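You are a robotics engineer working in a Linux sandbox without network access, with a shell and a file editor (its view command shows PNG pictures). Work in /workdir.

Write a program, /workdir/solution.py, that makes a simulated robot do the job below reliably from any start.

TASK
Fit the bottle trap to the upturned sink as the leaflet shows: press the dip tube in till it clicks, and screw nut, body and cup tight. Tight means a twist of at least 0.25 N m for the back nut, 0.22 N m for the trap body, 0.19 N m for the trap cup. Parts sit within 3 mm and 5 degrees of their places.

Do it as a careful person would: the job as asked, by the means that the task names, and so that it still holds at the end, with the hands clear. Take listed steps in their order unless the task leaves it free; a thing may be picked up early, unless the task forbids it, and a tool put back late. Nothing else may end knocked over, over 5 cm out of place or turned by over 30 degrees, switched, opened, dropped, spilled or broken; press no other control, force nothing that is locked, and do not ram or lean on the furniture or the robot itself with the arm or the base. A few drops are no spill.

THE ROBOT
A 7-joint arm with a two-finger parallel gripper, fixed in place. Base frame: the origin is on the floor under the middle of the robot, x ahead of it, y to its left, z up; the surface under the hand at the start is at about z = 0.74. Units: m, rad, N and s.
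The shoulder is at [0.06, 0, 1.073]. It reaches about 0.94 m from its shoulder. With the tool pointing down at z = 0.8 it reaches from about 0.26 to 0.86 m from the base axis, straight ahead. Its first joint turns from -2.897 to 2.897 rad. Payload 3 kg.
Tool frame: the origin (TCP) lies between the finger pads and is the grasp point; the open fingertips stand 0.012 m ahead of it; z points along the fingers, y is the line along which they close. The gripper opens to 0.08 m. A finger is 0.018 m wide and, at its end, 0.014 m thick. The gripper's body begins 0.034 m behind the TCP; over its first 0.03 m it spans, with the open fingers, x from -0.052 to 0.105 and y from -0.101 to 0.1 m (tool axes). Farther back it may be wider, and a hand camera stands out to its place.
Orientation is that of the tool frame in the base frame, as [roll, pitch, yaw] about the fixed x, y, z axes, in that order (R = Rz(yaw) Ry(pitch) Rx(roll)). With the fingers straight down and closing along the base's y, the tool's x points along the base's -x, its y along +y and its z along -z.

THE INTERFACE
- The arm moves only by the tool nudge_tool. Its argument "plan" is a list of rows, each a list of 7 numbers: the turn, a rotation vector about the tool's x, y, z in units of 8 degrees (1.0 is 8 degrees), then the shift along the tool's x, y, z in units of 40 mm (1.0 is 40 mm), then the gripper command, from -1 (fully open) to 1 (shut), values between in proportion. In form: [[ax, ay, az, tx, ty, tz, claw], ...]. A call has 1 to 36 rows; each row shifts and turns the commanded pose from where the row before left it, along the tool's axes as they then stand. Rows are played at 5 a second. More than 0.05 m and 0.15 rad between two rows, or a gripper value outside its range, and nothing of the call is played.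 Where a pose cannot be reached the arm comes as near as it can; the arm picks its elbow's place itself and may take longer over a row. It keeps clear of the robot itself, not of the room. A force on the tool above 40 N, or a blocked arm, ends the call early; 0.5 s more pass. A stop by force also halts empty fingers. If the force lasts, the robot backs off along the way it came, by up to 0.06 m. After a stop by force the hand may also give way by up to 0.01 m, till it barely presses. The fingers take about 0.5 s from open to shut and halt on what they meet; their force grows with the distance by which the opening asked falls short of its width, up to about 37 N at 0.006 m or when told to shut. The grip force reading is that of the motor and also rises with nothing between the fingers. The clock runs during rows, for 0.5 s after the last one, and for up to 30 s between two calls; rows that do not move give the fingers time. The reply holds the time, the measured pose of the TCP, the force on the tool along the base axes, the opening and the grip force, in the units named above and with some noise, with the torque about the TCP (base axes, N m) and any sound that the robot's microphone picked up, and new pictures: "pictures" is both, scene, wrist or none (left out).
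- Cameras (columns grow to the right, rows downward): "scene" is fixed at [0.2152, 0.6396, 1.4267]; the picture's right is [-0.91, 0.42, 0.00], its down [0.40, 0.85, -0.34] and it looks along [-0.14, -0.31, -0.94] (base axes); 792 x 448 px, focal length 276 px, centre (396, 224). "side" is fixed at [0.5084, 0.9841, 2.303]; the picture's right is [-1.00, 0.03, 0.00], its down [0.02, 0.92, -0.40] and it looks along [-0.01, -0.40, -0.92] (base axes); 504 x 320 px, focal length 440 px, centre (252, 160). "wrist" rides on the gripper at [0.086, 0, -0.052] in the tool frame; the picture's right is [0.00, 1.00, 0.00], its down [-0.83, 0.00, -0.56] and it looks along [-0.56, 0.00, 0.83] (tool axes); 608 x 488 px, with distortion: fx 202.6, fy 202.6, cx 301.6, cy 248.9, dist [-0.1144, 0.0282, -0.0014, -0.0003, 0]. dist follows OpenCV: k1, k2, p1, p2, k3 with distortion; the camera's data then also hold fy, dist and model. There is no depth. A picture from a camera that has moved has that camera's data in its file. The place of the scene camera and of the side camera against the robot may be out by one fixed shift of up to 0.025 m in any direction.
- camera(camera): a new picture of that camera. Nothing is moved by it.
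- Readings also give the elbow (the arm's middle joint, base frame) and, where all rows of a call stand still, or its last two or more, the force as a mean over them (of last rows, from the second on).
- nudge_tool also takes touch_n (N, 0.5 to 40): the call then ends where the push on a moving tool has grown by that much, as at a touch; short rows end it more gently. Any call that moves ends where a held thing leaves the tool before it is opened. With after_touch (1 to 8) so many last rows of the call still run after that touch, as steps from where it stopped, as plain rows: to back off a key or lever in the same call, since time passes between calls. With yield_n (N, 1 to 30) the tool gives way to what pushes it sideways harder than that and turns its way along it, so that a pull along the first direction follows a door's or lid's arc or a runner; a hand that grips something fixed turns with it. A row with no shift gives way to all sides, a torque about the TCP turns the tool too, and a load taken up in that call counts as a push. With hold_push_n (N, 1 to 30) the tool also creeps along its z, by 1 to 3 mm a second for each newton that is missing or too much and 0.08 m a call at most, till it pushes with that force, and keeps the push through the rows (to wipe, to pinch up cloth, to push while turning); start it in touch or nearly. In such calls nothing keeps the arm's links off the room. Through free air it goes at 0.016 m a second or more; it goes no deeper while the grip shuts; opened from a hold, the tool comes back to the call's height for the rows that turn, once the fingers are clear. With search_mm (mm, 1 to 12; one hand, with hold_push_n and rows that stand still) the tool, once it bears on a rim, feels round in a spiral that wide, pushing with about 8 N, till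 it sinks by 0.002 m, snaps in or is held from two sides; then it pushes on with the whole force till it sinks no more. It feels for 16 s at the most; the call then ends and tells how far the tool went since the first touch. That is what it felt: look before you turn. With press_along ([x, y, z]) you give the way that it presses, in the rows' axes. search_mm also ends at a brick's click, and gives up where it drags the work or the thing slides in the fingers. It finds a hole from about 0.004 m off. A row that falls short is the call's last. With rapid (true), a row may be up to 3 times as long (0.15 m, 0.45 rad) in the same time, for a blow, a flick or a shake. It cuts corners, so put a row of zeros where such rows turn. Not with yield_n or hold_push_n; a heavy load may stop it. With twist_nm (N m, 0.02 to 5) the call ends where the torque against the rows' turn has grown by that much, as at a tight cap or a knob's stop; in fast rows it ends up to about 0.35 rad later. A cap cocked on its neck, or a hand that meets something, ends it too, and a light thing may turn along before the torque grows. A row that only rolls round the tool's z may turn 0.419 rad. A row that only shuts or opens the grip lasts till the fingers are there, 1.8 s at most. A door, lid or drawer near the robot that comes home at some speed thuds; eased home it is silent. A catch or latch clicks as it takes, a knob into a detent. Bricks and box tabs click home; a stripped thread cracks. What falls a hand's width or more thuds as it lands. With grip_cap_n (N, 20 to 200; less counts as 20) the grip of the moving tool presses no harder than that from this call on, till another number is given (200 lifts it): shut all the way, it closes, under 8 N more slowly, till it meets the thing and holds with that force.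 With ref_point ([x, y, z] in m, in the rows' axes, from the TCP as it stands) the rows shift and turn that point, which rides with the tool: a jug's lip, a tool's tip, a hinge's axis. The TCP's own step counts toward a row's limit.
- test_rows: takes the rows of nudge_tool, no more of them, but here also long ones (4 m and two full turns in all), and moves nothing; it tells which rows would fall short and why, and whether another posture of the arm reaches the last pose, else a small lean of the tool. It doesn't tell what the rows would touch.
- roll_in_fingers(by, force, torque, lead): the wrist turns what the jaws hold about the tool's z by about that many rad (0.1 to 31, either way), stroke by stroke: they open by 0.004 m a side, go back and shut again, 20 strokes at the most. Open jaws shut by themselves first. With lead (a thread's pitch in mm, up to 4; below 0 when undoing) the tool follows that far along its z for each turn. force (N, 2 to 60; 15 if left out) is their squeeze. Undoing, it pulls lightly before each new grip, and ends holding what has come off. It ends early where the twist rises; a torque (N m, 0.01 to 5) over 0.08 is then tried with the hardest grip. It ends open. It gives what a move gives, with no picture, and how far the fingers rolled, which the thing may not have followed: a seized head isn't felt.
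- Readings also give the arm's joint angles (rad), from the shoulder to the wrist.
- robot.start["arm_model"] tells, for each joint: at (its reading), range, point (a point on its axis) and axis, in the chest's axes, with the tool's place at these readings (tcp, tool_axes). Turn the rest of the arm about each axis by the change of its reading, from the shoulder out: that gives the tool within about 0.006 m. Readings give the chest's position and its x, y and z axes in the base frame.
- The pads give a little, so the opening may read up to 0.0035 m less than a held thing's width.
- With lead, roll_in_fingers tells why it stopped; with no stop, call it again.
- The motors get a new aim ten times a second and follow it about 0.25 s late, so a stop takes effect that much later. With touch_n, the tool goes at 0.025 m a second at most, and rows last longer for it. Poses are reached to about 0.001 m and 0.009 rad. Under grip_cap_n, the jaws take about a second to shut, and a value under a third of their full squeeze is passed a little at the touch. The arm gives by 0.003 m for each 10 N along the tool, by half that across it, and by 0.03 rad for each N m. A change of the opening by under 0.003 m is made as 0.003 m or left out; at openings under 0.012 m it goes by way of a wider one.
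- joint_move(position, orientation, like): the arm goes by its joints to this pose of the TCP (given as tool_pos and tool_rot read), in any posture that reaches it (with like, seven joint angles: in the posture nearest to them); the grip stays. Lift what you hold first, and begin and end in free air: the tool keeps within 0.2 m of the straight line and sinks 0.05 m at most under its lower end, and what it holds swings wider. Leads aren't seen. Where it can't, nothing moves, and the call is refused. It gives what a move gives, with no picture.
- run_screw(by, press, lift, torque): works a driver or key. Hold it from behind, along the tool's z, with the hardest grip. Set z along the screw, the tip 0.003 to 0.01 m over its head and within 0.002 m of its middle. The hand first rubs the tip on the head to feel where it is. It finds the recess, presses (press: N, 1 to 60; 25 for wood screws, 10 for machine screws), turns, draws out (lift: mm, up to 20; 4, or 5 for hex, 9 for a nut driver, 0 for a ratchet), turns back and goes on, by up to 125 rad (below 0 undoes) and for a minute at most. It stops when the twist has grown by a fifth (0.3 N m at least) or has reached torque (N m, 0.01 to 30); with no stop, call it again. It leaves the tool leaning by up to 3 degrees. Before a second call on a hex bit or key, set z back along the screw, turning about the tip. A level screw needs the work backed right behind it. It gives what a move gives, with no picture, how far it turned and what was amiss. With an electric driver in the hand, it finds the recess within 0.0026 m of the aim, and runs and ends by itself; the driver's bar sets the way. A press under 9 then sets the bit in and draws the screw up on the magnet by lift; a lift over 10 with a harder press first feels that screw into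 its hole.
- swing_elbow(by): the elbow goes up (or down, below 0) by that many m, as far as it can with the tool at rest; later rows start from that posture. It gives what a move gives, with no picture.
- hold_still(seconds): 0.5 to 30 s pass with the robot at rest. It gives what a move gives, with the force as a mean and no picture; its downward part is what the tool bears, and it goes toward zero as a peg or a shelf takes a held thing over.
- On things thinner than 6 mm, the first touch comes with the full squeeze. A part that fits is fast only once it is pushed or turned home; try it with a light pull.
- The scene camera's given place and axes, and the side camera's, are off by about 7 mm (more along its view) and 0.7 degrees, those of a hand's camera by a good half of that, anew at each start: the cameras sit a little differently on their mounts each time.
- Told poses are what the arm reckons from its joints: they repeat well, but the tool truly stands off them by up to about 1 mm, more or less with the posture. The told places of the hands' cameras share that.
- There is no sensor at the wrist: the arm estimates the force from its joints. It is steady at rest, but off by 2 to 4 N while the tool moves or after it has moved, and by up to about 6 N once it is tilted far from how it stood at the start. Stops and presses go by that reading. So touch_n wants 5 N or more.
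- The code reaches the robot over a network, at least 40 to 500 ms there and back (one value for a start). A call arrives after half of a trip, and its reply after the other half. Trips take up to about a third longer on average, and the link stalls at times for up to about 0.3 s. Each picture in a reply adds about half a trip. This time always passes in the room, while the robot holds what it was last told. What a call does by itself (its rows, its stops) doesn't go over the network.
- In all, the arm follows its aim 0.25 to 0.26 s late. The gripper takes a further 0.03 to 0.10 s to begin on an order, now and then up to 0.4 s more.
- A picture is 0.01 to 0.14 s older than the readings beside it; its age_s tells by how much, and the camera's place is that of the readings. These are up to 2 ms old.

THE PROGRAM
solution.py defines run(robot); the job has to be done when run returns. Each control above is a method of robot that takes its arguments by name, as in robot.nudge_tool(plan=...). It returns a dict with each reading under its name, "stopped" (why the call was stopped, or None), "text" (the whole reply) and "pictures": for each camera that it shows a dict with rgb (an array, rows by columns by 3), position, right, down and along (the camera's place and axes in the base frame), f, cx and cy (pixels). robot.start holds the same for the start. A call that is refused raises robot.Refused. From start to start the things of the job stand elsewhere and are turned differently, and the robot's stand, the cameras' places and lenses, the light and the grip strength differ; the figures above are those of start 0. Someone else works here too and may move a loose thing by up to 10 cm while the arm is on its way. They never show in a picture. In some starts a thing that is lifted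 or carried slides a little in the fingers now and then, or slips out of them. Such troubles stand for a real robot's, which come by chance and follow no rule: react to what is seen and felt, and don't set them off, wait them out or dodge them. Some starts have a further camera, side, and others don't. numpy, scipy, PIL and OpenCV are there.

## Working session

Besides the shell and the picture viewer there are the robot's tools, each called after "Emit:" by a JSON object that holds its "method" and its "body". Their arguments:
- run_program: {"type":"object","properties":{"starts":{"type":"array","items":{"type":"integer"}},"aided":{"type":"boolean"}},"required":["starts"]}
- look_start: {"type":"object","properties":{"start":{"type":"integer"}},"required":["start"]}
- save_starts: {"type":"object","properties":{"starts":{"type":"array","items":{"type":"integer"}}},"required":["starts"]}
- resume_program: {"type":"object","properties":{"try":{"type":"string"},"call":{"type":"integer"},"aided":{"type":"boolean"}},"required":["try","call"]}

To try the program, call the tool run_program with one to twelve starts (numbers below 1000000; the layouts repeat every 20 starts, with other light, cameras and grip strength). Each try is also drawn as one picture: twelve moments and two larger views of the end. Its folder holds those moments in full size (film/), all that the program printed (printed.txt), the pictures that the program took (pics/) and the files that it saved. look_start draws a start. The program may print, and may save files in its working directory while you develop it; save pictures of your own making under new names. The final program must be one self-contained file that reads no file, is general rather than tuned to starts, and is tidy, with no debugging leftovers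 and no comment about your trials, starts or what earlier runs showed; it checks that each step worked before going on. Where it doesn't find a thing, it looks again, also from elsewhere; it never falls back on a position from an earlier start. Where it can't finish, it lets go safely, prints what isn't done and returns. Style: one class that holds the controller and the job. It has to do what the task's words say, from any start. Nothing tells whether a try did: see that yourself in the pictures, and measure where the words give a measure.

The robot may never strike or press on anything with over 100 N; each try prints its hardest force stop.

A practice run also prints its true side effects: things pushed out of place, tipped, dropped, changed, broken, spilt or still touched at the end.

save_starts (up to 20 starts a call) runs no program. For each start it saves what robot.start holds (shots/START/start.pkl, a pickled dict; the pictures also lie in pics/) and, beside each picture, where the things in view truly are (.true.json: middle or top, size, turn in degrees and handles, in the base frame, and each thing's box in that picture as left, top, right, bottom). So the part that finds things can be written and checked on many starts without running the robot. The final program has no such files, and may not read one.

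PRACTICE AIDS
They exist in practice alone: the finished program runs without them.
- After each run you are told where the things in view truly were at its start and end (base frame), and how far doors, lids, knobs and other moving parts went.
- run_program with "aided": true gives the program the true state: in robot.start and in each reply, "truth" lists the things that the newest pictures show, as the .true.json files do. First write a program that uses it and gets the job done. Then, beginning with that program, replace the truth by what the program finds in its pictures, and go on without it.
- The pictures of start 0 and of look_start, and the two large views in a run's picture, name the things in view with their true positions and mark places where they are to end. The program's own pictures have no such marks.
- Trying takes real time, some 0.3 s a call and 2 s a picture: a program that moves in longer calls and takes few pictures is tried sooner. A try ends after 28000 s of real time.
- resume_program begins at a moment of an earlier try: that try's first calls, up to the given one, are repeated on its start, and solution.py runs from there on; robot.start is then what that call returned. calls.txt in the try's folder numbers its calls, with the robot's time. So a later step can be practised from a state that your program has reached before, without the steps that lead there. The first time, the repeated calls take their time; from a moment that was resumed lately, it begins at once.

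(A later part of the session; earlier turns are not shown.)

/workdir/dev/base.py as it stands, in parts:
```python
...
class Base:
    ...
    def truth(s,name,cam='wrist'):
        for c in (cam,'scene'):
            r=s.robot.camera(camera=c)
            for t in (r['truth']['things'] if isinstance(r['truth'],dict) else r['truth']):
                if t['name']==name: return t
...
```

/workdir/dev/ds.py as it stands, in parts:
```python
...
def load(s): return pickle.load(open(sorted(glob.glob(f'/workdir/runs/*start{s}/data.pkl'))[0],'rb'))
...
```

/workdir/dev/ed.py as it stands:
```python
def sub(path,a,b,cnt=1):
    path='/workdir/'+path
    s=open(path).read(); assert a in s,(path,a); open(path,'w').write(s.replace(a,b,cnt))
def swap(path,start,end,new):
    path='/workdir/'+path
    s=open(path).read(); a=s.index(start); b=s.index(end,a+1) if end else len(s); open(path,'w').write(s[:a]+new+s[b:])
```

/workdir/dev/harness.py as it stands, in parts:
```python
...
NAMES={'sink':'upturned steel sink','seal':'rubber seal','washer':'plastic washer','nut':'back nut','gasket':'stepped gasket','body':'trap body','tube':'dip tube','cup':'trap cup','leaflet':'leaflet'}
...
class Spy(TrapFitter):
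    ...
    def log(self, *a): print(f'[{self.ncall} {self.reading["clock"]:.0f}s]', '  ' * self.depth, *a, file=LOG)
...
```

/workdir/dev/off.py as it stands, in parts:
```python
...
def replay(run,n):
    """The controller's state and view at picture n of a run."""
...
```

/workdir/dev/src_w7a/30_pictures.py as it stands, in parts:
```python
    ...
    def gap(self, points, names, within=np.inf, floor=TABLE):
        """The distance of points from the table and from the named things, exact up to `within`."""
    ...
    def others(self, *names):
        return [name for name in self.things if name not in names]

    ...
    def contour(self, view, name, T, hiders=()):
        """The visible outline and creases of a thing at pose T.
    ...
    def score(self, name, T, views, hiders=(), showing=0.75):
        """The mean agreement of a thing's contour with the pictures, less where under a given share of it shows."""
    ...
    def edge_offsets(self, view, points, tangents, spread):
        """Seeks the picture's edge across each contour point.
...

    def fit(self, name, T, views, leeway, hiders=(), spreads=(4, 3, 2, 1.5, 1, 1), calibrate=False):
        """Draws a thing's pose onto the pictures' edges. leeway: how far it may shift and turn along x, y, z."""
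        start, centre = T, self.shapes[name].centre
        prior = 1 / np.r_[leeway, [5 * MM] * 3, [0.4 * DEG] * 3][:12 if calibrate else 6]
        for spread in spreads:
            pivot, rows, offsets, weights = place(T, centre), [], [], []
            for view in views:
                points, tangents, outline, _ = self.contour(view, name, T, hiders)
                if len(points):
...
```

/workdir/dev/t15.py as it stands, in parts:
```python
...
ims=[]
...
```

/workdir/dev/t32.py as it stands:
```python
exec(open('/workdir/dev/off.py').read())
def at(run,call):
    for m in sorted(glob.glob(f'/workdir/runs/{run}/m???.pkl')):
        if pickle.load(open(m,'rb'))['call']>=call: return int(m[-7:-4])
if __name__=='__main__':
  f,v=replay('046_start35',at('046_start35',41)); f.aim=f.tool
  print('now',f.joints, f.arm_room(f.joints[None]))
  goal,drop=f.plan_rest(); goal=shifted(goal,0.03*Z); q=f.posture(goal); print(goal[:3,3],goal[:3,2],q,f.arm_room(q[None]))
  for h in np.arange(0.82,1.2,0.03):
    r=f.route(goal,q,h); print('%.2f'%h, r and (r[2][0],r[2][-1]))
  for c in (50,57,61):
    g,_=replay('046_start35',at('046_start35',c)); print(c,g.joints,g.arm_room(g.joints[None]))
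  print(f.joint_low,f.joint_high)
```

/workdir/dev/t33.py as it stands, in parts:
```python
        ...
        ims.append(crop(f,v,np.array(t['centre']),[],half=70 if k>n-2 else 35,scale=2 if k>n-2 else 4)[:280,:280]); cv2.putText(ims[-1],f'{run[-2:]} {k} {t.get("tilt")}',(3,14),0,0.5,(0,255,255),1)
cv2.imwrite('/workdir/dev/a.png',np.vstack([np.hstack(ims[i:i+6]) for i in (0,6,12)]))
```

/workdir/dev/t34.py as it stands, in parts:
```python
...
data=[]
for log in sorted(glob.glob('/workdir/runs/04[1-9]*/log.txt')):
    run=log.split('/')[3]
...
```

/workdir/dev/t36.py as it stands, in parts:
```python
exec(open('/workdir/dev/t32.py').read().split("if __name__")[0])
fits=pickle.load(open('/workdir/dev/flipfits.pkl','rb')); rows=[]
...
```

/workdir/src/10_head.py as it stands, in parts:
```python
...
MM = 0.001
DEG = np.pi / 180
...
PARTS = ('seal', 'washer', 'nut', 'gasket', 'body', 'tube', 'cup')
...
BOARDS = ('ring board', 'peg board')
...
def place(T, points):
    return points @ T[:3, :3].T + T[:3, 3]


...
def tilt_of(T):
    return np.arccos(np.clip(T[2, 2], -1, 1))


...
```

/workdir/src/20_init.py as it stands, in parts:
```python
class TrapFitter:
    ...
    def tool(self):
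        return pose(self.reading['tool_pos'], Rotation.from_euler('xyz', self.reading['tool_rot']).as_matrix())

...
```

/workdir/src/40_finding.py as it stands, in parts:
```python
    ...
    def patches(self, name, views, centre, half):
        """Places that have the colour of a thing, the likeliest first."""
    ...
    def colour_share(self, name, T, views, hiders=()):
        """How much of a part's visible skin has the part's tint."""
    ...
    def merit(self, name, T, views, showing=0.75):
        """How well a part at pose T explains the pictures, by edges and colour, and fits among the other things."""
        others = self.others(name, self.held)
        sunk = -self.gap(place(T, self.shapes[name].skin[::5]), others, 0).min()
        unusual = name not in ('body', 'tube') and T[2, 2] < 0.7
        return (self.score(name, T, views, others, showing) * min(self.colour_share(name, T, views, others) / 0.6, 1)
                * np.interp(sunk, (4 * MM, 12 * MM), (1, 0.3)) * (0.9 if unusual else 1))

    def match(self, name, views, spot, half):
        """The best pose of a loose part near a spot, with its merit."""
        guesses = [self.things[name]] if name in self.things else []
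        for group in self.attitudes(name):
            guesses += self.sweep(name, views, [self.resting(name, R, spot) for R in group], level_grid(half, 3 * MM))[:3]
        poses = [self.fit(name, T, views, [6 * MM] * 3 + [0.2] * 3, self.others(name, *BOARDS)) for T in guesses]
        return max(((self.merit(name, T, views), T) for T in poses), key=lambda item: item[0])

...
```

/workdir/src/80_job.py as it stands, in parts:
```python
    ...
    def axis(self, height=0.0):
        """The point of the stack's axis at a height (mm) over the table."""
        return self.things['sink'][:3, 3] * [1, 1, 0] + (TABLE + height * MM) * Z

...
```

```bash
cd /workdir; python - <<'E'
import sys; sys.path.insert(0,'dev')
from ed import *
sub('src/30_pictures.py','''    def fit(self, name, T''','''    def snugness(self, name, T, views, hiders=()):
        """The share of a fitted thing's contour that lies on an edge to within a fraction of a pixel."""
        shares = [0.0]
        for view in views:
            points, tangents, _, _ = self.contour(view, name, T, hiders)
            if len(points):
                _, offset, weight = self.edge_offsets(view, points, tangents, 1.5)
                shares.extend(weight * np.exp(-0.5 * (offset / 0.4) ** 2))
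        return np.mean(shares)

    def fit(self, name, T''')
E
cat > dev/t37.py <<'E'
exec(open('/workdir/dev/t32.py').read().split("if __name__")[0])
import re,os
from multiprocessing import Pool
def job(log):
    run=log.split('/')[3]; out=[]
    calls={int(m[-7:-4]):pickle.load(open(m,'rb'))['call'] for m in sorted(glob.glob(f'/workdir/runs/{run}/m???.pkl'))}
    for l in open(log):
        m=re.match(r'\[(\d+) .*confirm_loose = True (\w+) ',l)
        if not m: continue
        c,name=int(m.group(1)),m.group(2); n=max(k for k,x in calls.items() if x<=c)
        if n+1 not in calls: continue
        f,v=replay(run,n); _,u=replay(run,n-1); t=v.truth.get(NAMES[name]) or u.truth.get(NAMES[name])
        T=pickle.load(open(f'/workdir/runs/{run}/m{n+1:03d}.pkl','rb'))['state']['things'].get(name)
        if T is None: continue
        f.things.pop(name,None); views=[u,v]
        T=f.fit(name,T,views,[2*MM]*3+[0.05]*3,f.others(name,*BOARDS),(1.5,1,1))
        err=np.linalg.norm(place(T,f.shapes[name].centre)-t['centre'])*1000 if t else 999
        g=f.gap(place(T,f.shapes[name].skin[::3]),f.others(name),0.02)
        out.append((name,err,f.merit(name,T,views),f.score(name,T,views,f.others(name)),f.colour_share(name,T,views,f.others(name)),f.snugness(name,T,views,f.others(name)),g.min()*1000,(g<-MM).mean(),tilt_of(T)/DEG,t['tilt'] if t else -1,run,n))
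    return out
if __name__=='__main__':
    cv2.setNumThreads(1)
    rows=sum(Pool(2).map(job,sorted(glob.glob('/workdir/runs/04[1-9]*/log.txt'))),[])
    pickle.dump(rows,open('/workdir/dev/loose.pkl','wb'))
    for name in PARTS:
        d=np.array([r[2:8] for r in rows if r[0]==name and r[1]<10]); print(name,len(d),'min',d.min(0),'5%',np.percentile(d,5,axis=0),'med',np.median(d,0),'max',d.max(0)[4:])
    for r in rows:
        if r[1]>=10: print(r[0],np.array(r[1:10]),*r[10:])
E
OMP_NUM_THREADS=1 python dev/t37.py
```

```text
seal 13 min [ 0.83  0.83  0.97  0.62 -1.32  0.  ] 5% [ 0.85  0.85  0.97  0.65 -0.96  0.  ] med [ 0.87  0.87  0.98  0.7  -0.48  0.  ] max [-0.27  0.03]
washer 12 min [ 0.93  0.93  1.    0.59 -1.92  0.  ] 5% [ 0.94  0.94  1.    0.59 -1.38  0.  ] med [ 0.95  0.95  1.    0.62 -0.53  0.  ] max [0.32 0.08]
nut 30 min [ 0.69  0.69  0.75  0.24 -2.5   0.  ] 5% [ 0.72  0.74  0.81  0.25 -1.69  0.  ] med [ 0.78  0.78  0.93  0.41 -0.31  0.  ] max [0.83 0.11]
gasket 32 min [ 0.75  0.79  0.93  0.27 -2.68  0.  ] 5% [ 0.8   0.87  0.95  0.58 -2.6   0.  ] med [ 0.95  0.95  1.    0.69 -0.55  0.  ] max [0.75 0.12]
body 63 min [ 0.38  0.38  0.56  0.21 -3.43  0.  ] 5% [ 0.51  0.51  0.63  0.34 -3.06  0.  ] med [ 0.63  0.63  0.94  0.41 -0.87  0.  ] max [0.64 0.01]
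tube 41 min [ 0.43  0.43  0.88  0.29 -2.56  0.  ] 5% [ 0.45  0.45  0.9   0.31 -2.23  0.  ] med [ 0.64  0.64  1.    0.45 -1.11  0.  ] max [0.69 0.09]
cup 27 min [ 0.56  0.6   1.    0.38 -0.67  0.  ] 5% [ 0.58  0.63  1.    0.39 -0.63  0.  ] med [0.7  0.7  1.   0.47 0.07 0.  ] max [0.94 0.  ]
nut [999.     0.7    0.78   0.8    0.37  -0.81   0.   179.51  -1.  ] 044_start24 47
nut [999.     0.69   0.77   0.8    0.35  -0.92   0.   179.06  -1.  ] 044_start24 49
nut [999.     0.7    0.78   0.8    0.36  -1.23   0.06 179.3   -1.  ] 044_start24 51
nut [999.     0.7    0.78   0.8    0.33  -0.93   0.   179.43  -1.  ] 044_start24 53
nut [999.     0.69   0.77   0.8    0.34  -1.38   0.06 178.88  -1.  ] 044_start24 55
nut [999.     0.7    0.78   0.8    0.35  -1.05   0.01 179.13  -1.  ] 044_start24 57
nut [999.     0.69   0.77   0.8    0.35  -1.06   0.06 179.71  -1.  ] 044_start24 59
nut [999.     0.69   0.77   0.8    0.34  -0.57   0.   179.37  -1.  ] 045_start24 39
tube [ 72.83   0.28   0.28   0.67   0.14  -2.5    0.02 120.72 102.  ] 046_start32 86
tube [ 96.34   0.29   0.29   0.71   0.15  -2.85   0.01   3.64 102.  ] 046_start32 91
tube [102.62   0.31   0.31   0.73   0.14   2.5    0.     3.44 102.  ] 046_start32 94
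tube [364.94   0.35   0.42   0.97   0.34  -5.98   0.33  86.   102.  ] 046_start32 105
tube [398.73   0.32   0.32   0.61   0.14  -2.25   0.01  85.6  102.  ] 046_start32 114
tube [473.34   0.28   0.28   0.74   0.24   0.33   0.    89.8  102.  ] 046_start32 137
body [1424.24    0.31    0.31    1.      0.26   -0.99    0.     75.13   89.  ] 046_start32 328
cup [177.22   0.44   0.44   0.64   0.2   -2.7    0.04   5.71 173.  ] 046_start33 107
cup [174.43   0.38   0.43   0.53   0.17  -4.     0.1    5.31 174.  ] 046_start33 112
cup [176.41   0.4    0.4    0.62   0.15  -4.5    0.07   9.38 174.  ] 046_start33 117
cup [175.87   0.41   0.43   0.57   0.21  -3.31   0.04   5.02 174.  ] 046_start33 122
cup [178.55   0.41   0.44   0.57   0.22  -2.5    0.03   0.73 174.  ] 046_start33 127
cup [178.07   0.39   0.43   0.55   0.22  -2.     0.01   0.98 174.  ] 046_start33 132
tube [245.35   0.12   0.14   0.87   0.11  -6.     0.08  59.39  90.  ] 046_start34 82
tube [249.64   0.23   0.23   0.68   0.13   1.5    0.     1.45  90.  ] 046_start34 87
tube [248.32   0.1    0.11   0.93   0.07  -5.5    0.15 100.09  90.  ] 046_start34 91
tube [238.69   0.18   0.18   0.95   0.12  -1.5    0.01  54.52  90.  ] 046_start34 97
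tube [928.43   0.39   0.39   0.96   0.26  -1.79   0.    73.95  90.  ] 046_start34 117
tube [922.13   0.34   0.34   0.89   0.34  18.06   0.    90.    90.  ] 046_start34 120
tube [919.73   0.35   0.35   0.84   0.33  15.24   0.    89.93  90.  ] 046_start34 123
tube [916.63   0.31   0.31   0.86   0.27  -0.08   0.    78.93  90.  ] 046_start34 126
tube [926.7    0.32   0.32   0.97   0.19   0.3    0.    78.5   90.  ] 046_start34 129
tube [927.18   0.36   0.36   0.97   0.24  -1.91   0.    76.19  90.  ] 046_start34 132
cup [992.92   0.39   0.42   0.56   0.16  -4.     0.08   4.64  93.  ] 046_start34 187
cup [994.38   0.39   0.43   0.63   0.18  -5.     0.08  10.64  93.  ] 046_start34 192
cup [991.8    0.35   0.45   0.5    0.19  -4.6    0.12   2.95  93.  ] 046_start34 197
cup [994.15   0.4    0.43   0.56   0.19  -2.5    0.04   7.76  93.  ] 046_start34 202
cup [993.55   0.37   0.43   0.53   0.17  -3.     0.06   6.13  93.  ] 046_start34 207
cup [993.57   0.4    0.44   0.54   0.21  -3.5    0.05   7.13  93.  ] 046_start34 212
cup [1086.23    0.36    0.38    0.67    0.15   -4.5     0.08    9.24   93.  ] 046_start35 188
cup [1083.95    0.34    0.39    0.58    0.18   -5.      0.1     4.85   93.  ] 046_start35 249
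body [14.18  0.46  0.46  0.67  0.28  0.1   0.    0.21  0.  ] 046_start37 25
body [15.51  0.44  0.44  0.69  0.28 -0.    0.    0.29  0.  ] 046_start37 42
cup [732.72   0.45   0.45   0.65   0.21  -2.     0.02   2.92  93.  ] 046_start37 75
cup [728.09   0.48   0.48   0.6    0.18  -2.5    0.04   9.73  93.  ] 046_start37 80
cup [727.24   0.46   0.46   0.6    0.18  -3.5    0.05   8.49  93.  ] 046_start37 85
cup [730.24   0.43   0.43   0.63   0.17  -2.5    0.04  12.87  93.  ] 046_start37 90
cup [727.48   0.46   0.46   0.59   0.16  -2.5    0.05   8.62  93.  ] 046_start37 95
cup [726.85   0.44   0.45   0.58   0.17  -4.     0.07   7.96  93.  ] 046_start37 100
cup [381.44   0.39   0.46   0.51   0.2   -2.7    0.02   2.72  93.  ] 046_start38 22
cup [383.05   0.4    0.42   0.57   0.17  -2.5    0.07   8.99  93.  ] 046_start38 27
cup [382.71   0.42   0.43   0.59   0.17  -2.5    0.05   9.67  93.  ] 046_start38 32
cup [382.58   0.44   0.44   0.59   0.17  -2.5    0.05  10.5   93.  ] 046_start38 37
cup [382.53   0.44   0.44   0.59   0.16  -2.5    0.05  10.97  93.  ] 046_start38 42
cup [382.62   0.42   0.44   0.58   0.16  -2.5    0.05   9.15  93.  ] 046_start38 47
tube [189.17   0.28   0.28   0.76   0.15   8.     0.    60.76  90.  ] 046_start38 151
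tube [199.49   0.28   0.28   0.86   0.13   0.75   0.    75.8   90.  ] 046_start38 171
```

```bash
cd /workdir; L() { grep -v '\] *\. ' runs/$1/log.txt | grep -vE 'match|track_stack|> |plan_grasp.*None|let_go|< locate|< fetch|plan_rest|put_down = None|pick = None' | awk -F'[][ ]' -v a=$2 -v b=$3 '$2>=a && $2<=b' | sed 's/  */ /g; s/RAISED RuntimeError//; s/sink at.*//' | cut -c1-150; }; echo 37; L 046_start37 450 574; echo 33;  L 046_start33 204 380; echo 32; L 046_start32 145 200
```

```text
37
[452 966s] < confirm_loose = True gasket at [252.3 595.7 757.5] tilt 0.0 err [0.3 0.7 0.5] true tilt 0 (7s)
[452 966s] < plan_grasp gasket = plan(cost 0.7 slant 0 h 16 op 56 skew 0) (1s)
[458 979s] < pick = ('stopped in row 1: the force on the tool passed its limit at 40 N (the readings are from after the stop); the commanded pose is n
[464 989s] < confirm_loose = False gasket at [252.2 595.9 757.5] tilt 0.0 err [ -2.8 7.9 -112.5] true tilt 6 (12s)
[472 1015s] < confirm_loose = False unknown (19s)
[480 1036s] < confirm_loose = False unknown (13s)
[484 1043s] < confirm_loose = False unknown (10s)
[492 1065s] < confirm_loose = False unknown (14s)
[496 1074s] < confirm_loose = False unknown (12s)
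[504 1102s] < confirm_loose = False unknown (19s)
[508 1111s] < confirm_loose = False unknown (13s)
[512 1118s] < confirm_loose = False unknown (12s)
[522 1159s] < confirm_loose = False unknown (27s)
[532 1195s] < confirm_loose = False unknown (22s)
[542 1225s] < confirm_loose = False unknown (15s)
[552 1264s] < confirm_loose = False unknown (24s)
[556 1272s] < confirm_loose = False unknown (12s)
[566 1291s] < confirm_loose = True gasket at [208.7 709.8 757.5] tilt 0.0 err [-0.3 0.8 0.5] true tilt 0 (10s)
[566 1291s] < plan_grasp gasket = plan(cost 0.7 slant 0 h 16 op 56 skew 0) (4s)
[574 1308s] < check_load view = None gasket at [208.2 709.4 796.8] tilt 0.2 err [ 0.2 0.4 -0.2] true tilt 0 load [-0.1 0. 16.3] axis [ 0. -0. -100.] (
33
[208 413s] < seen_on_stack = False cup at [469.7 212.1 854.7] tilt 0.4 err [-227.3 -107.9 85.7] true tilt 93 
[212 419s] < confirm_loose = False cup at [469.7 212.1 854.7] tilt 0.4 err [-227.3 -107.9 85.7] true tilt 93 (6s)
[220 443s] < confirm_loose = True cup at [697.5 319.7 768.5] tilt 94.0 err [ 0.5 -0.3 -0.5] true tilt 93 (11s)
[220 443s] < plan_grasp cup = plan(cost 1.6 slant 58 h 42 op 71 skew 0) (0s)
[229 458s] < check_load view = None cup at [696.8 319.7 809.2] tilt 93.9 err [-0.2 -0.3 0.2] true tilt 93 load [34.1 0.1 26.4] axis [-84.8 -0.4 -53. ]
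[232 465s] < check_load view = None cup at [651.2 91.9 853.6] tilt 0.4 err [ 0.2 -0.1 -0.4] true tilt 1 load [34.2 0.2 26.4] axis [-84.8 -0.8 -53. ] (
[241 479s] < confirm_loose = False cup at [651.2 92.3 778.6] tilt 0.2 err [ 3.2 -116.7 10.6] true tilt 93 (9s)
[249 500s] < confirm_loose = True cup at [647.8 209. 768.6] tilt 90.0 err [-0.2 0. 0.6] true tilt 93 (9s)
[249 500s] < plan_grasp cup = plan(cost 1.0 slant 58 h 42 op 71 skew 0) (0s)
[258 514s] < check_load view = None cup at [647.2 208.1 808.4] tilt 89.9 err [ 0.2 -1.9 0.4] true tilt 93 load [32.6 -0. 26.4] axis [-84.8 0.2 -53. ] 
[259 516s] REFUSED joint_move it found no way there; nothing moved
[263 523s] < check_load view = None cup at [650.9 92.8 852.5] tilt 3.2 err [-0.1 -0.2 0.5] true tilt 3 load [33.9 -0.1 26.7] axis [-87.8 0.6 -47.8] (0
[272 537s] < confirm_loose = False cup at [651.2 92.1 778.5] tilt 0.0 err [ 93.2 -48.9 9.5] true tilt 173 (7s)
[280 557s] < confirm_loose = False unknown (9s)
[284 566s] < confirm_loose = False unknown (8s)
[288 573s] < confirm_loose = False unknown (7s)
[294 590s] REFUSED joint_move it found no way there; nothing moved
[296 594s] REFUSED joint_move it found no way there; nothing moved
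[297 594s] REFUSED joint_move it found no way there; nothing moved
[298 594s] REFUSED joint_move it found no way there; nothing moved
[300 595s] REFUSED joint_move it found no way there; nothing moved
[302 596s] REFUSED joint_move it found no way there; nothing moved
[304 597s] REFUSED joint_move it found no way there; nothing moved
[305 597s] REFUSED joint_move it found no way there; nothing moved
[306 597s] REFUSED joint_move it found no way there; nothing moved
[308 598s] REFUSED joint_move it found no way there; nothing moved
[310 600s] REFUSED joint_move it found no way there; nothing moved
[311 600s] REFUSED joint_move it found no way there; nothing moved
[313 600s] REFUSED joint_move it found no way there; nothing moved
[315 601s] REFUSED joint_move it found no way there; nothing moved
[316 601s] REFUSED joint_move it found no way there; nothing moved
[317 601s] REFUSED joint_move it found no way there; nothing moved
[318 601s] REFUSED joint_move it found no way there; nothing moved
[319 601s] REFUSED joint_move it found no way there; nothing moved
[321 602s] REFUSED joint_move it found no way there; nothing moved
[323 603s] REFUSED joint_move it found no way there; nothing moved
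[325 604s] REFUSED joint_move it found no way there; nothing moved
[326 604s] REFUSED joint_move it found no way there; nothing moved
[328 605s] REFUSED joint_move it found no way there; nothing moved
[330 606s] REFUSED joint_move it found no way there; nothing moved
[331 606s] REFUSED joint_move it found no way there; nothing moved
[332 606s] REFUSED joint_move it found no way there; nothing moved
[334 607s] REFUSED joint_move it found no way there; nothing moved
[336 608s] REFUSED joint_move it found no way there; nothing moved
[337 608s] REFUSED joint_move it found no way there; nothing moved
[339 608s] REFUSED joint_move it found no way there; nothing moved
[342 610s] < confirm_loose = False unknown (18s)
[350 630s] < confirm_loose = False unknown (9s)
[354 639s] < confirm_loose = False unknown (8s)
[362 664s] < confirm_loose = False unknown (12s)
[366 672s] < confirm_loose = True cup at [427.2 221.7 857.5] tilt 5.4 err [-130.8 80.7 88.5] true tilt 173 (7s)
[366 672s] < plan_grasp cup = plan(cost 0.1 slant 0 h 37 op 71 skew 0) (0s)
[375 686s] < pick = ('the fingers missed the cup') (8s)
32
[151 292s] < confirm_loose = True tube at [857.5 289.7 752.6] tilt 90.0 err [-0.5 -0.3 0.6] true tilt 90 (7s)
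[151 292s] < plan_grasp tube = plan(cost 3.7 slant 110 h 59 op 35 skew 0) (19s)
[160 316s] < check_load view = None tube at [858. 289.8 792.1] tilt 90.0 err [ 0. -0.2 1.1] true tilt 90 load [-57.8 -0.2 -12.2] axis [94. 0.4 34.2] (
[161 318s] REFUSED joint_move it found no way there; nothing moved
[166 327s] < check_load view = None tube at [703.2 60.3 794.6] tilt 90.1 err [0.2 0.3 0.6] true tilt 90 load [-57.9 -0.5 -12.2] axis [94. 1. 34.2] (1s
[177 342s] < confirm_loose = True tube at [703.5 60.7 767.2] tilt 86.8 err [-2.5 -0.3 3.2] true tilt 90 (11s)
[177 342s] < plan_grasp tube = plan(cost 0.9 slant 63 h 91 op 42 skew 0) (0s)
[181 350s] < pick = ('the tube is not where it was') (5s)
[187 359s] < confirm_loose = True tube at [705. 61.2 765.2] tilt 93.3 err [-1. 0.2 1.2] true tilt 90 (6s)
[187 359s] < plan_grasp tube = plan(cost 2.8 slant 63 h 92 op 42 skew 0) (1s)
[196 376s] < check_load view = None tube at [705.1 59.5 805.8] tilt 93.3 err [-0.9 -1.5 1.8] true tilt 90 load [78.7 1.2 48.1] axis [-89.1 -2.4 -45.4]
[199 384s] < check_load view = None tube at [746. -69.8 868.1] tilt 68.3 err [-1. 0.2 1.1] true tilt 115 load [78.7 1.8 48.1] axis [-89. -3.5 -45.4] (
[199 384s] < chamfer view = 0.727 (1s)
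[199 384s] < measure_chamfer = 0.727 (13s)
```

```bash
cd /workdir; awk -F'[][ ]' '$2>=231 && $2<=241' runs/046_start33/log.txt | grep '\] *\. ' | sed 's/  */ /g' | cut -c1-200;  awk -F'[][ ]' '$2>=263 && $2<=270' runs/046_start33/log.txt | grep '\] *\. ' | sed 's/  */ /g' | cut -c1-200; awk -F'[][ ]' '$2>=290 && $2<=303' runs/046_start33/log.txt | grep '\] *\. ' | sed 's/  */ /g' | cut -c1-160; cat > dev/t38.py <<'E'
exec(open('/workdir/dev/t32.py').read().split("if __name__")[0])
run=sys.argv[1]; ims=[]
for c in map(int,sys.argv[2:]):
    n=at(run,c); im=cv2.imread(f'/workdir/runs/{run}/v{n:03d}.jpg'); cv2.putText(im,f'{c} v{n}',(4,20),0,0.7,(0,255,255),2); ims.append(cv2.resize(im,None,fx=0.8,fy=0.8,interpolation=cv2.INTER_AREA))
while len(ims)%3: ims.append(ims[0]*0)
cv2.imwrite('/workdir/dev/a.png',np.vstack([np.hstack(ims[i:i+3]) for i in range(0,len(ims),3)]))
E
python dev/t38.py 046_start33 232 239 241 263 270 272
```

```text
[231 465s] . joint 0 p [651.7 87.6 870. ] e [-0.1 -0.4 0.1] F [-1.6 -2.9 0.4] tz -0.25 op 53.3 j7 -2.42 
[232 465s] . nudge 1 {'pictures': 'wrist'} p [651.8 87.7 870.1] e [ 0. -0.3 0.2] F [-1.4 -3. 0.5] tz -0.22 op 53.3 j7 -2.42 
[233 466s] . nudge 1 p [651.9 87.3 864.8] e [ 0.2 -0.7 -0.2] F [-1.3 -3. -0.4] tz -0.14 op 53.3 j7 -2.44 
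[234 468s] . nudge 7 {'touch_n': 7} p [651.9 88. 845.1] e [0.1 0.1 0.2] F [-0.5 -3.3 0. ] tz -0.09 op 53.3 j7 -2.46 
[235 469s] . nudge 1 p [651.7 88. 846.1] e [-0.1 0.1 0.2] F [ 0.7 -3.2 -0.1] tz -0.08 op 53.3 j7 -2.46 
[236 470s] . nudge 1 p [651.7 87.9 846.1] e [-0.1 -0. 0.2] F [ 0.6 -3.3 0.2] tz -0.09 op 66.2 j7 -2.46 
[237 472s] . nudge 5 p [655.7 57.5 865.5] e [-0.3 -0.2 0.5] F [ 0. -3.6 0.1] tz -0.22 op 66.2 j7 -2.44 
[238 475s] . joint 0 p [642.3 80.9 912.3] e [-0.1 0.1 -0.3] F [-0.8 -0.3 -1.4] tz -0.03 op 66.2 j7 -0.80 
[239 475s] . nudge 1 {'pictures': 'wrist'} p [642.4 80.9 912.2] e [ 0. 0.1 -0.4] F [-0.8 -0.6 -1.2] tz -0.03 op 66.2 j7 -0.80 
[240 478s] . joint 0 p [638.2 99.2 912.9] e [-0.2 0.2 0.3] F [-0.5 -1.6 -0.6] tz -0.11 op 66.2 j7 0.78 
[241 479s] . nudge 1 {'pictures': 'wrist'} p [638.1 99.2 912.8] e [-0.3 0.2 0.2] F [-0.7 -1.8 -0.5] tz -0.11 op 66.2 j7 0.78 
[263 523s] . nudge 1 {'pictures': 'wrist'} p [651.9 86.6 868.9] e [-0.1 -0.5 0.3] F [-1.5 -2.3 -0.5] tz -0.16 op 53.3 j7 -2.42 
[264 524s] . nudge 1 p [652.4 85.3 865.1] e [0.1 0.2 0.5] F [-1.5 -4. 0.9] tz -0.10 op 53.3 j7 -2.44 
[265 526s] . nudge 7 {'touch_n': 7} p [652.5 85. 845. ] e [ 0.1 -0.1 0.5] F [-0.7 -4.2 1. ] tz 0.04 op 53.3 j7 -2.46 
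[266 527s] . nudge 1 p [652.4 85. 845.1] e [-0. -0.1 -0.5] F [-0.8 -4.3 1.1] tz 0.03 op 53.3 j7 -2.46 
[267 528s] . nudge 1 p [652.5 85. 845.5] e [ 0.1 -0.1 -0.1] F [-0.1 -3.8 1. ] tz 0.02 op 66.2 j7 -2.46 
[268 530s] . nudge 5 p [656.9 53.3 862.9] e [ 0.1 -0.5 0.1] F [-1.4 -3.8 0.8] tz -0.30 op 66.2 j7 -2.44 
[269 532s] . joint 0 p [642.8 80.6 912.8] e [ 0.4 -0. 0.2] F [ 0. -1. -1.4] tz -0.07 op 66.2 j7 -0.80 
[270 533s] . nudge 1 {'pictures': 'wrist'} p [642.7 80.6 912.6] e [ 0.3 -0. 0. ] F [-0.2 -1. -1.4] tz -0.06 op 66.2 j7 -0.80 
[290 577s] . nudge 1 {'pictures': 'wrist'} p [175.9 468.8 978.1] e [-0. -0.2 0.1] F [ 0.3 -0.3 1.6] tz 0.06 op 66.2 j7 0.86 
[291 580s] . joint 0 p [226.5 448.7 978.2] e [ 0.2 -0.2 0.2] F [-1.2 -1. 1. ] tz -0.11 op 66.2 j7 -0.65 
[292 580s] . nudge 1 {'pictures': 'wrist'} p [226.4 448.7 978.1] e [ 0.1 -0.2 0.1] F [-1.2 -0.9 1. ] tz -0.11 op 66.2 j7 -0.65 
[293 589s] . joint 0 p [ 60.1 243.7 896. ] e [-0.2 -0. 0.2] F [-0.2 -1.2 -1.1] tz 0.03 op 66.2 j7 1.22 
[294 590s] . nudge 1 {'pictures': 'wrist'} p [ 60.4 244. 895.8] e [0.1 0.3 0. ] F [ 0.3 -1.2 -2. ] tz 0.01 op 66.2 j7 1.22 
[295 590s] . joint 0 p [ 60.4 244. 895.8] e [0.1 0.3 0. ] F [ 0.3 -1.2 -2. ] tz 0.01 op 66.2 j7 1.22 
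[296 594s] . joint 0 p [ 42.8 483.3 1030.1] e [ 0.4 -0.2 -0.1] F [ 0.5 -3.6 0.7] tz 0.03 op 66.2 j7 0.09 
[297 594s] . joint 0 p [ 42.8 483.3 1030.1] e [ 0.4 -0.2 -0.1] F [ 0.5 -3.6 0.7] tz 0.03 op 66.2 j7 0.09 
[298 594s] . joint 0 p [ 42.8 483.3 1030.1] e [ 0.4 -0.2 -0.1] F [ 0.5 -3.6 0.7] tz 0.03 op 66.2 j7 0.09 
[299 594s] . joint 0 p [ 42.8 483.3 1030.1] e [ 0.4 -0.2 -0.1] F [ 0.5 -3.6 0.7] tz 0.03 op 66.2 j7 0.09 
[300 595s] . joint 0 p [ 53.4 474. 1030. ] e [ 0.1 -0.1 0.4] F [-0.5 -4.7 -0.8] tz -0.02 op 66.2 j7 -0.11 
[301 595s] . joint 0 p [ 53.4 474. 1030. ] e [ 0.1 -0.1 0.4] F [-0.5 -4.7 -0.8] tz -0.02 op 66.2 j7 -0.11 
[302 596s] . joint 0 p [ 56.4 467.2 1027.1] e [-0.8 0.4 0.4] F [ 0.5 -4.2 0.1] tz 0.10 op 66.2 j7 -0.15 
[303 596s] . joint 0 p [ 56.4 467.2 1027.1] e [-0.8 0.4 0.4] F [ 0.5 -4.2 0.1] tz 0.10 op 66.2 j7 -0.15 
```

View /workdir/dev/a.png

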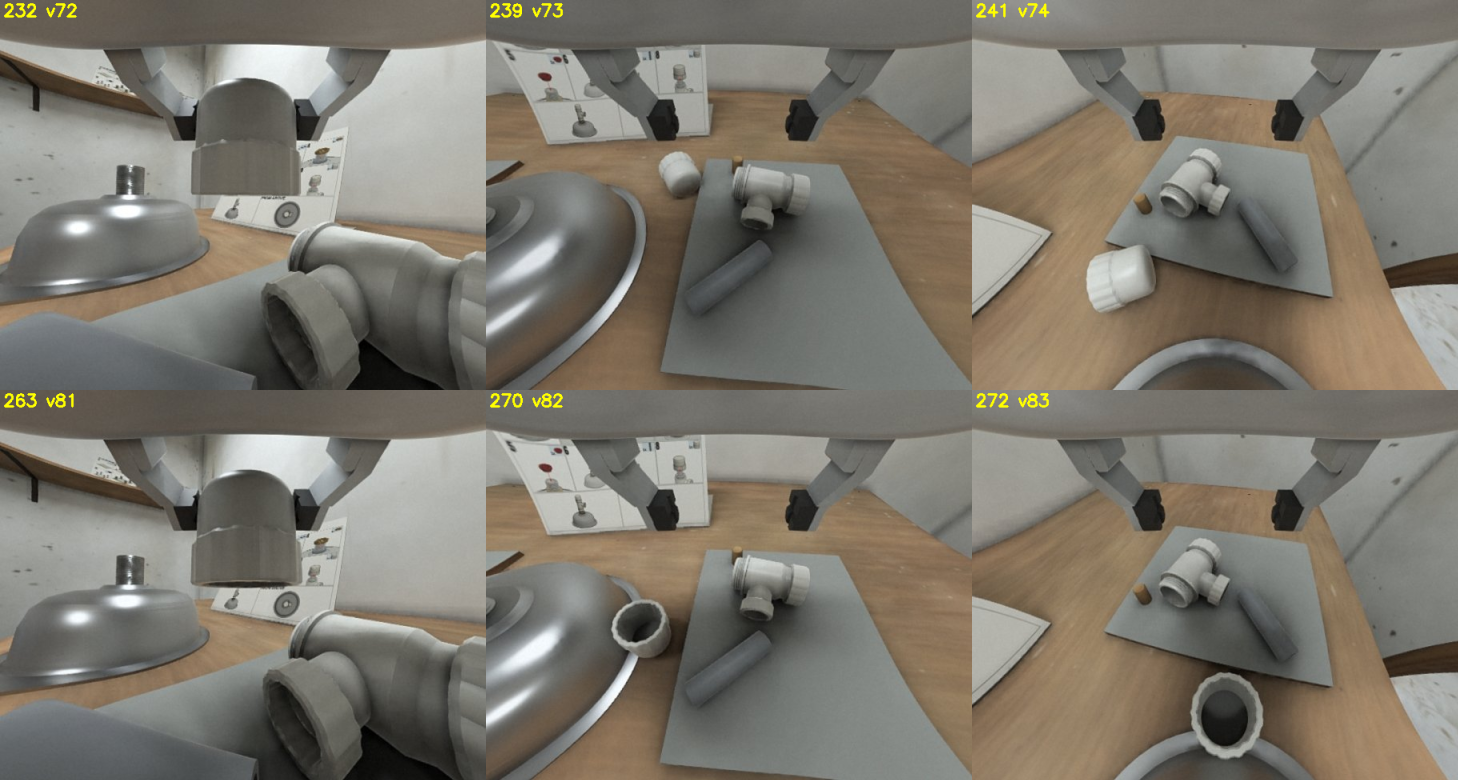

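```bash
cd /workdir; cat > dev/t39.py <<'E'
exec(open('/workdir/dev/t32.py').read().split("if __name__")[0])
import re
# region looks inside locate: pictures taken between '> locate' and following match lines at locate depth
data=[]
for log in sorted(glob.glob('/workdir/runs/04[1-9]*/log.txt')):
    run=log.split('/')[3]
    calls={int(m[-7:-4]):pickle.load(open(m,'rb'))['call'] for m in sorted(glob.glob(f'/workdir/runs/{run}/m???.pkl'))}
    inv={c:n for n,c in calls.items()}; name=None; inconf=False; pics=[]; last=None
    for l in open(log):
        m=re.search(r'> locate (\w+)',l)
        if m: name=m.group(1); pics=[]
        if '< locate =' in l: name=None
        if '> confirm_loose' in l: inconf=True
        if '< confirm_loose' in l: inconf=False; pics=[]
        if name and not inconf:
            if "'pictures'" in l: pics.append(inv[int(l[1:].split()[0])])
            elif '< match' in l and pics:
                ts=[t for n in pics for t in pickle.load(open(f'/workdir/runs/{run}/m{n:03d}.pkl','rb'))['reading'].get('truth',[]) if t['name']==NAMES[name]]
                if len(ts)>=2 and 0.74<ts[-1]['centre'][2]<0.86:
                    key=(run,name,tuple(np.round(ts[-1]['centre'],2)))
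                    if sum(d[0]==key for d in data)<2: data.append((key,run,pics,name,np.array(ts[-1]['centre']),ts[-1]['tilt']))
                pics=[]
pickle.dump(data,open('/workdir/dev/search.pkl','wb')); print(len(data))
E
python dev/t39.py; cat > dev/t40.py <<'E'
exec(open('/workdir/dev/t32.py').read().split("if __name__")[0])
for key,run,pics,name,c,tilt in pickle.load(open('/workdir/dev/search.pkl','rb')):
    views=[replay(run,n)[1] for n in pics]; f,_=replay(run,pics[-1]); f.things.pop(name,None)
    centre=np.mean([v.tool[:3,3] for v in views],0); far=np.linalg.norm((centre-c)[:2])
    if far>0.3: continue
    p=f.patches(name,views,centre,0.33); d=np.linalg.norm((p-c)[:,:2],axis=1)*1000
    ok=np.where(d<(45 if name in('body','tube') else 24))[0]
    if not len(ok) or ok[0]>2: print(run,pics,name,'tilt',tilt,'far %.0f'%(far*1000),'r %.0f'%(np.linalg.norm((c-f.axis())[:2])*1000),'rank',ok[:1],'nearest %.0f'%d.min(initial=999))
    else: print('.',end='')
E
python dev/t40.py
```

```text
65
.042_start26 [95, 96] tube tilt 90 far 151 r 215 rank [12] nearest 32
......046_start32 [75, 76] tube tilt 90 far 132 r 224 rank [3] nearest 24
046_start32 [98, 99] tube tilt 102 far 114 r 85 rank [] nearest 57
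.046_start32 [153, 154] gasket tilt 14 far 106 r 74 rank [] nearest 75
....046_start33 [35, 36] nut tilt 14 far 86 r 76 rank [] nearest 82
....046_start33 [84, 85] cup tilt 173 far 82 r 144 rank [13] nearest 20
......046_start34 [41, 42] gasket tilt 12 far 78 r 61 rank [] nearest 90
046_start34 [51, 52] gasket tilt 12 far 66 r 64 rank [] nearest 87
.046_start34 [140, 141] cup tilt 0 far 275 r 282 rank [8] nearest 17
046_start34 [146, 147] cup tilt 0 far 233 r 282 rank [5] nearest 16
...................
```

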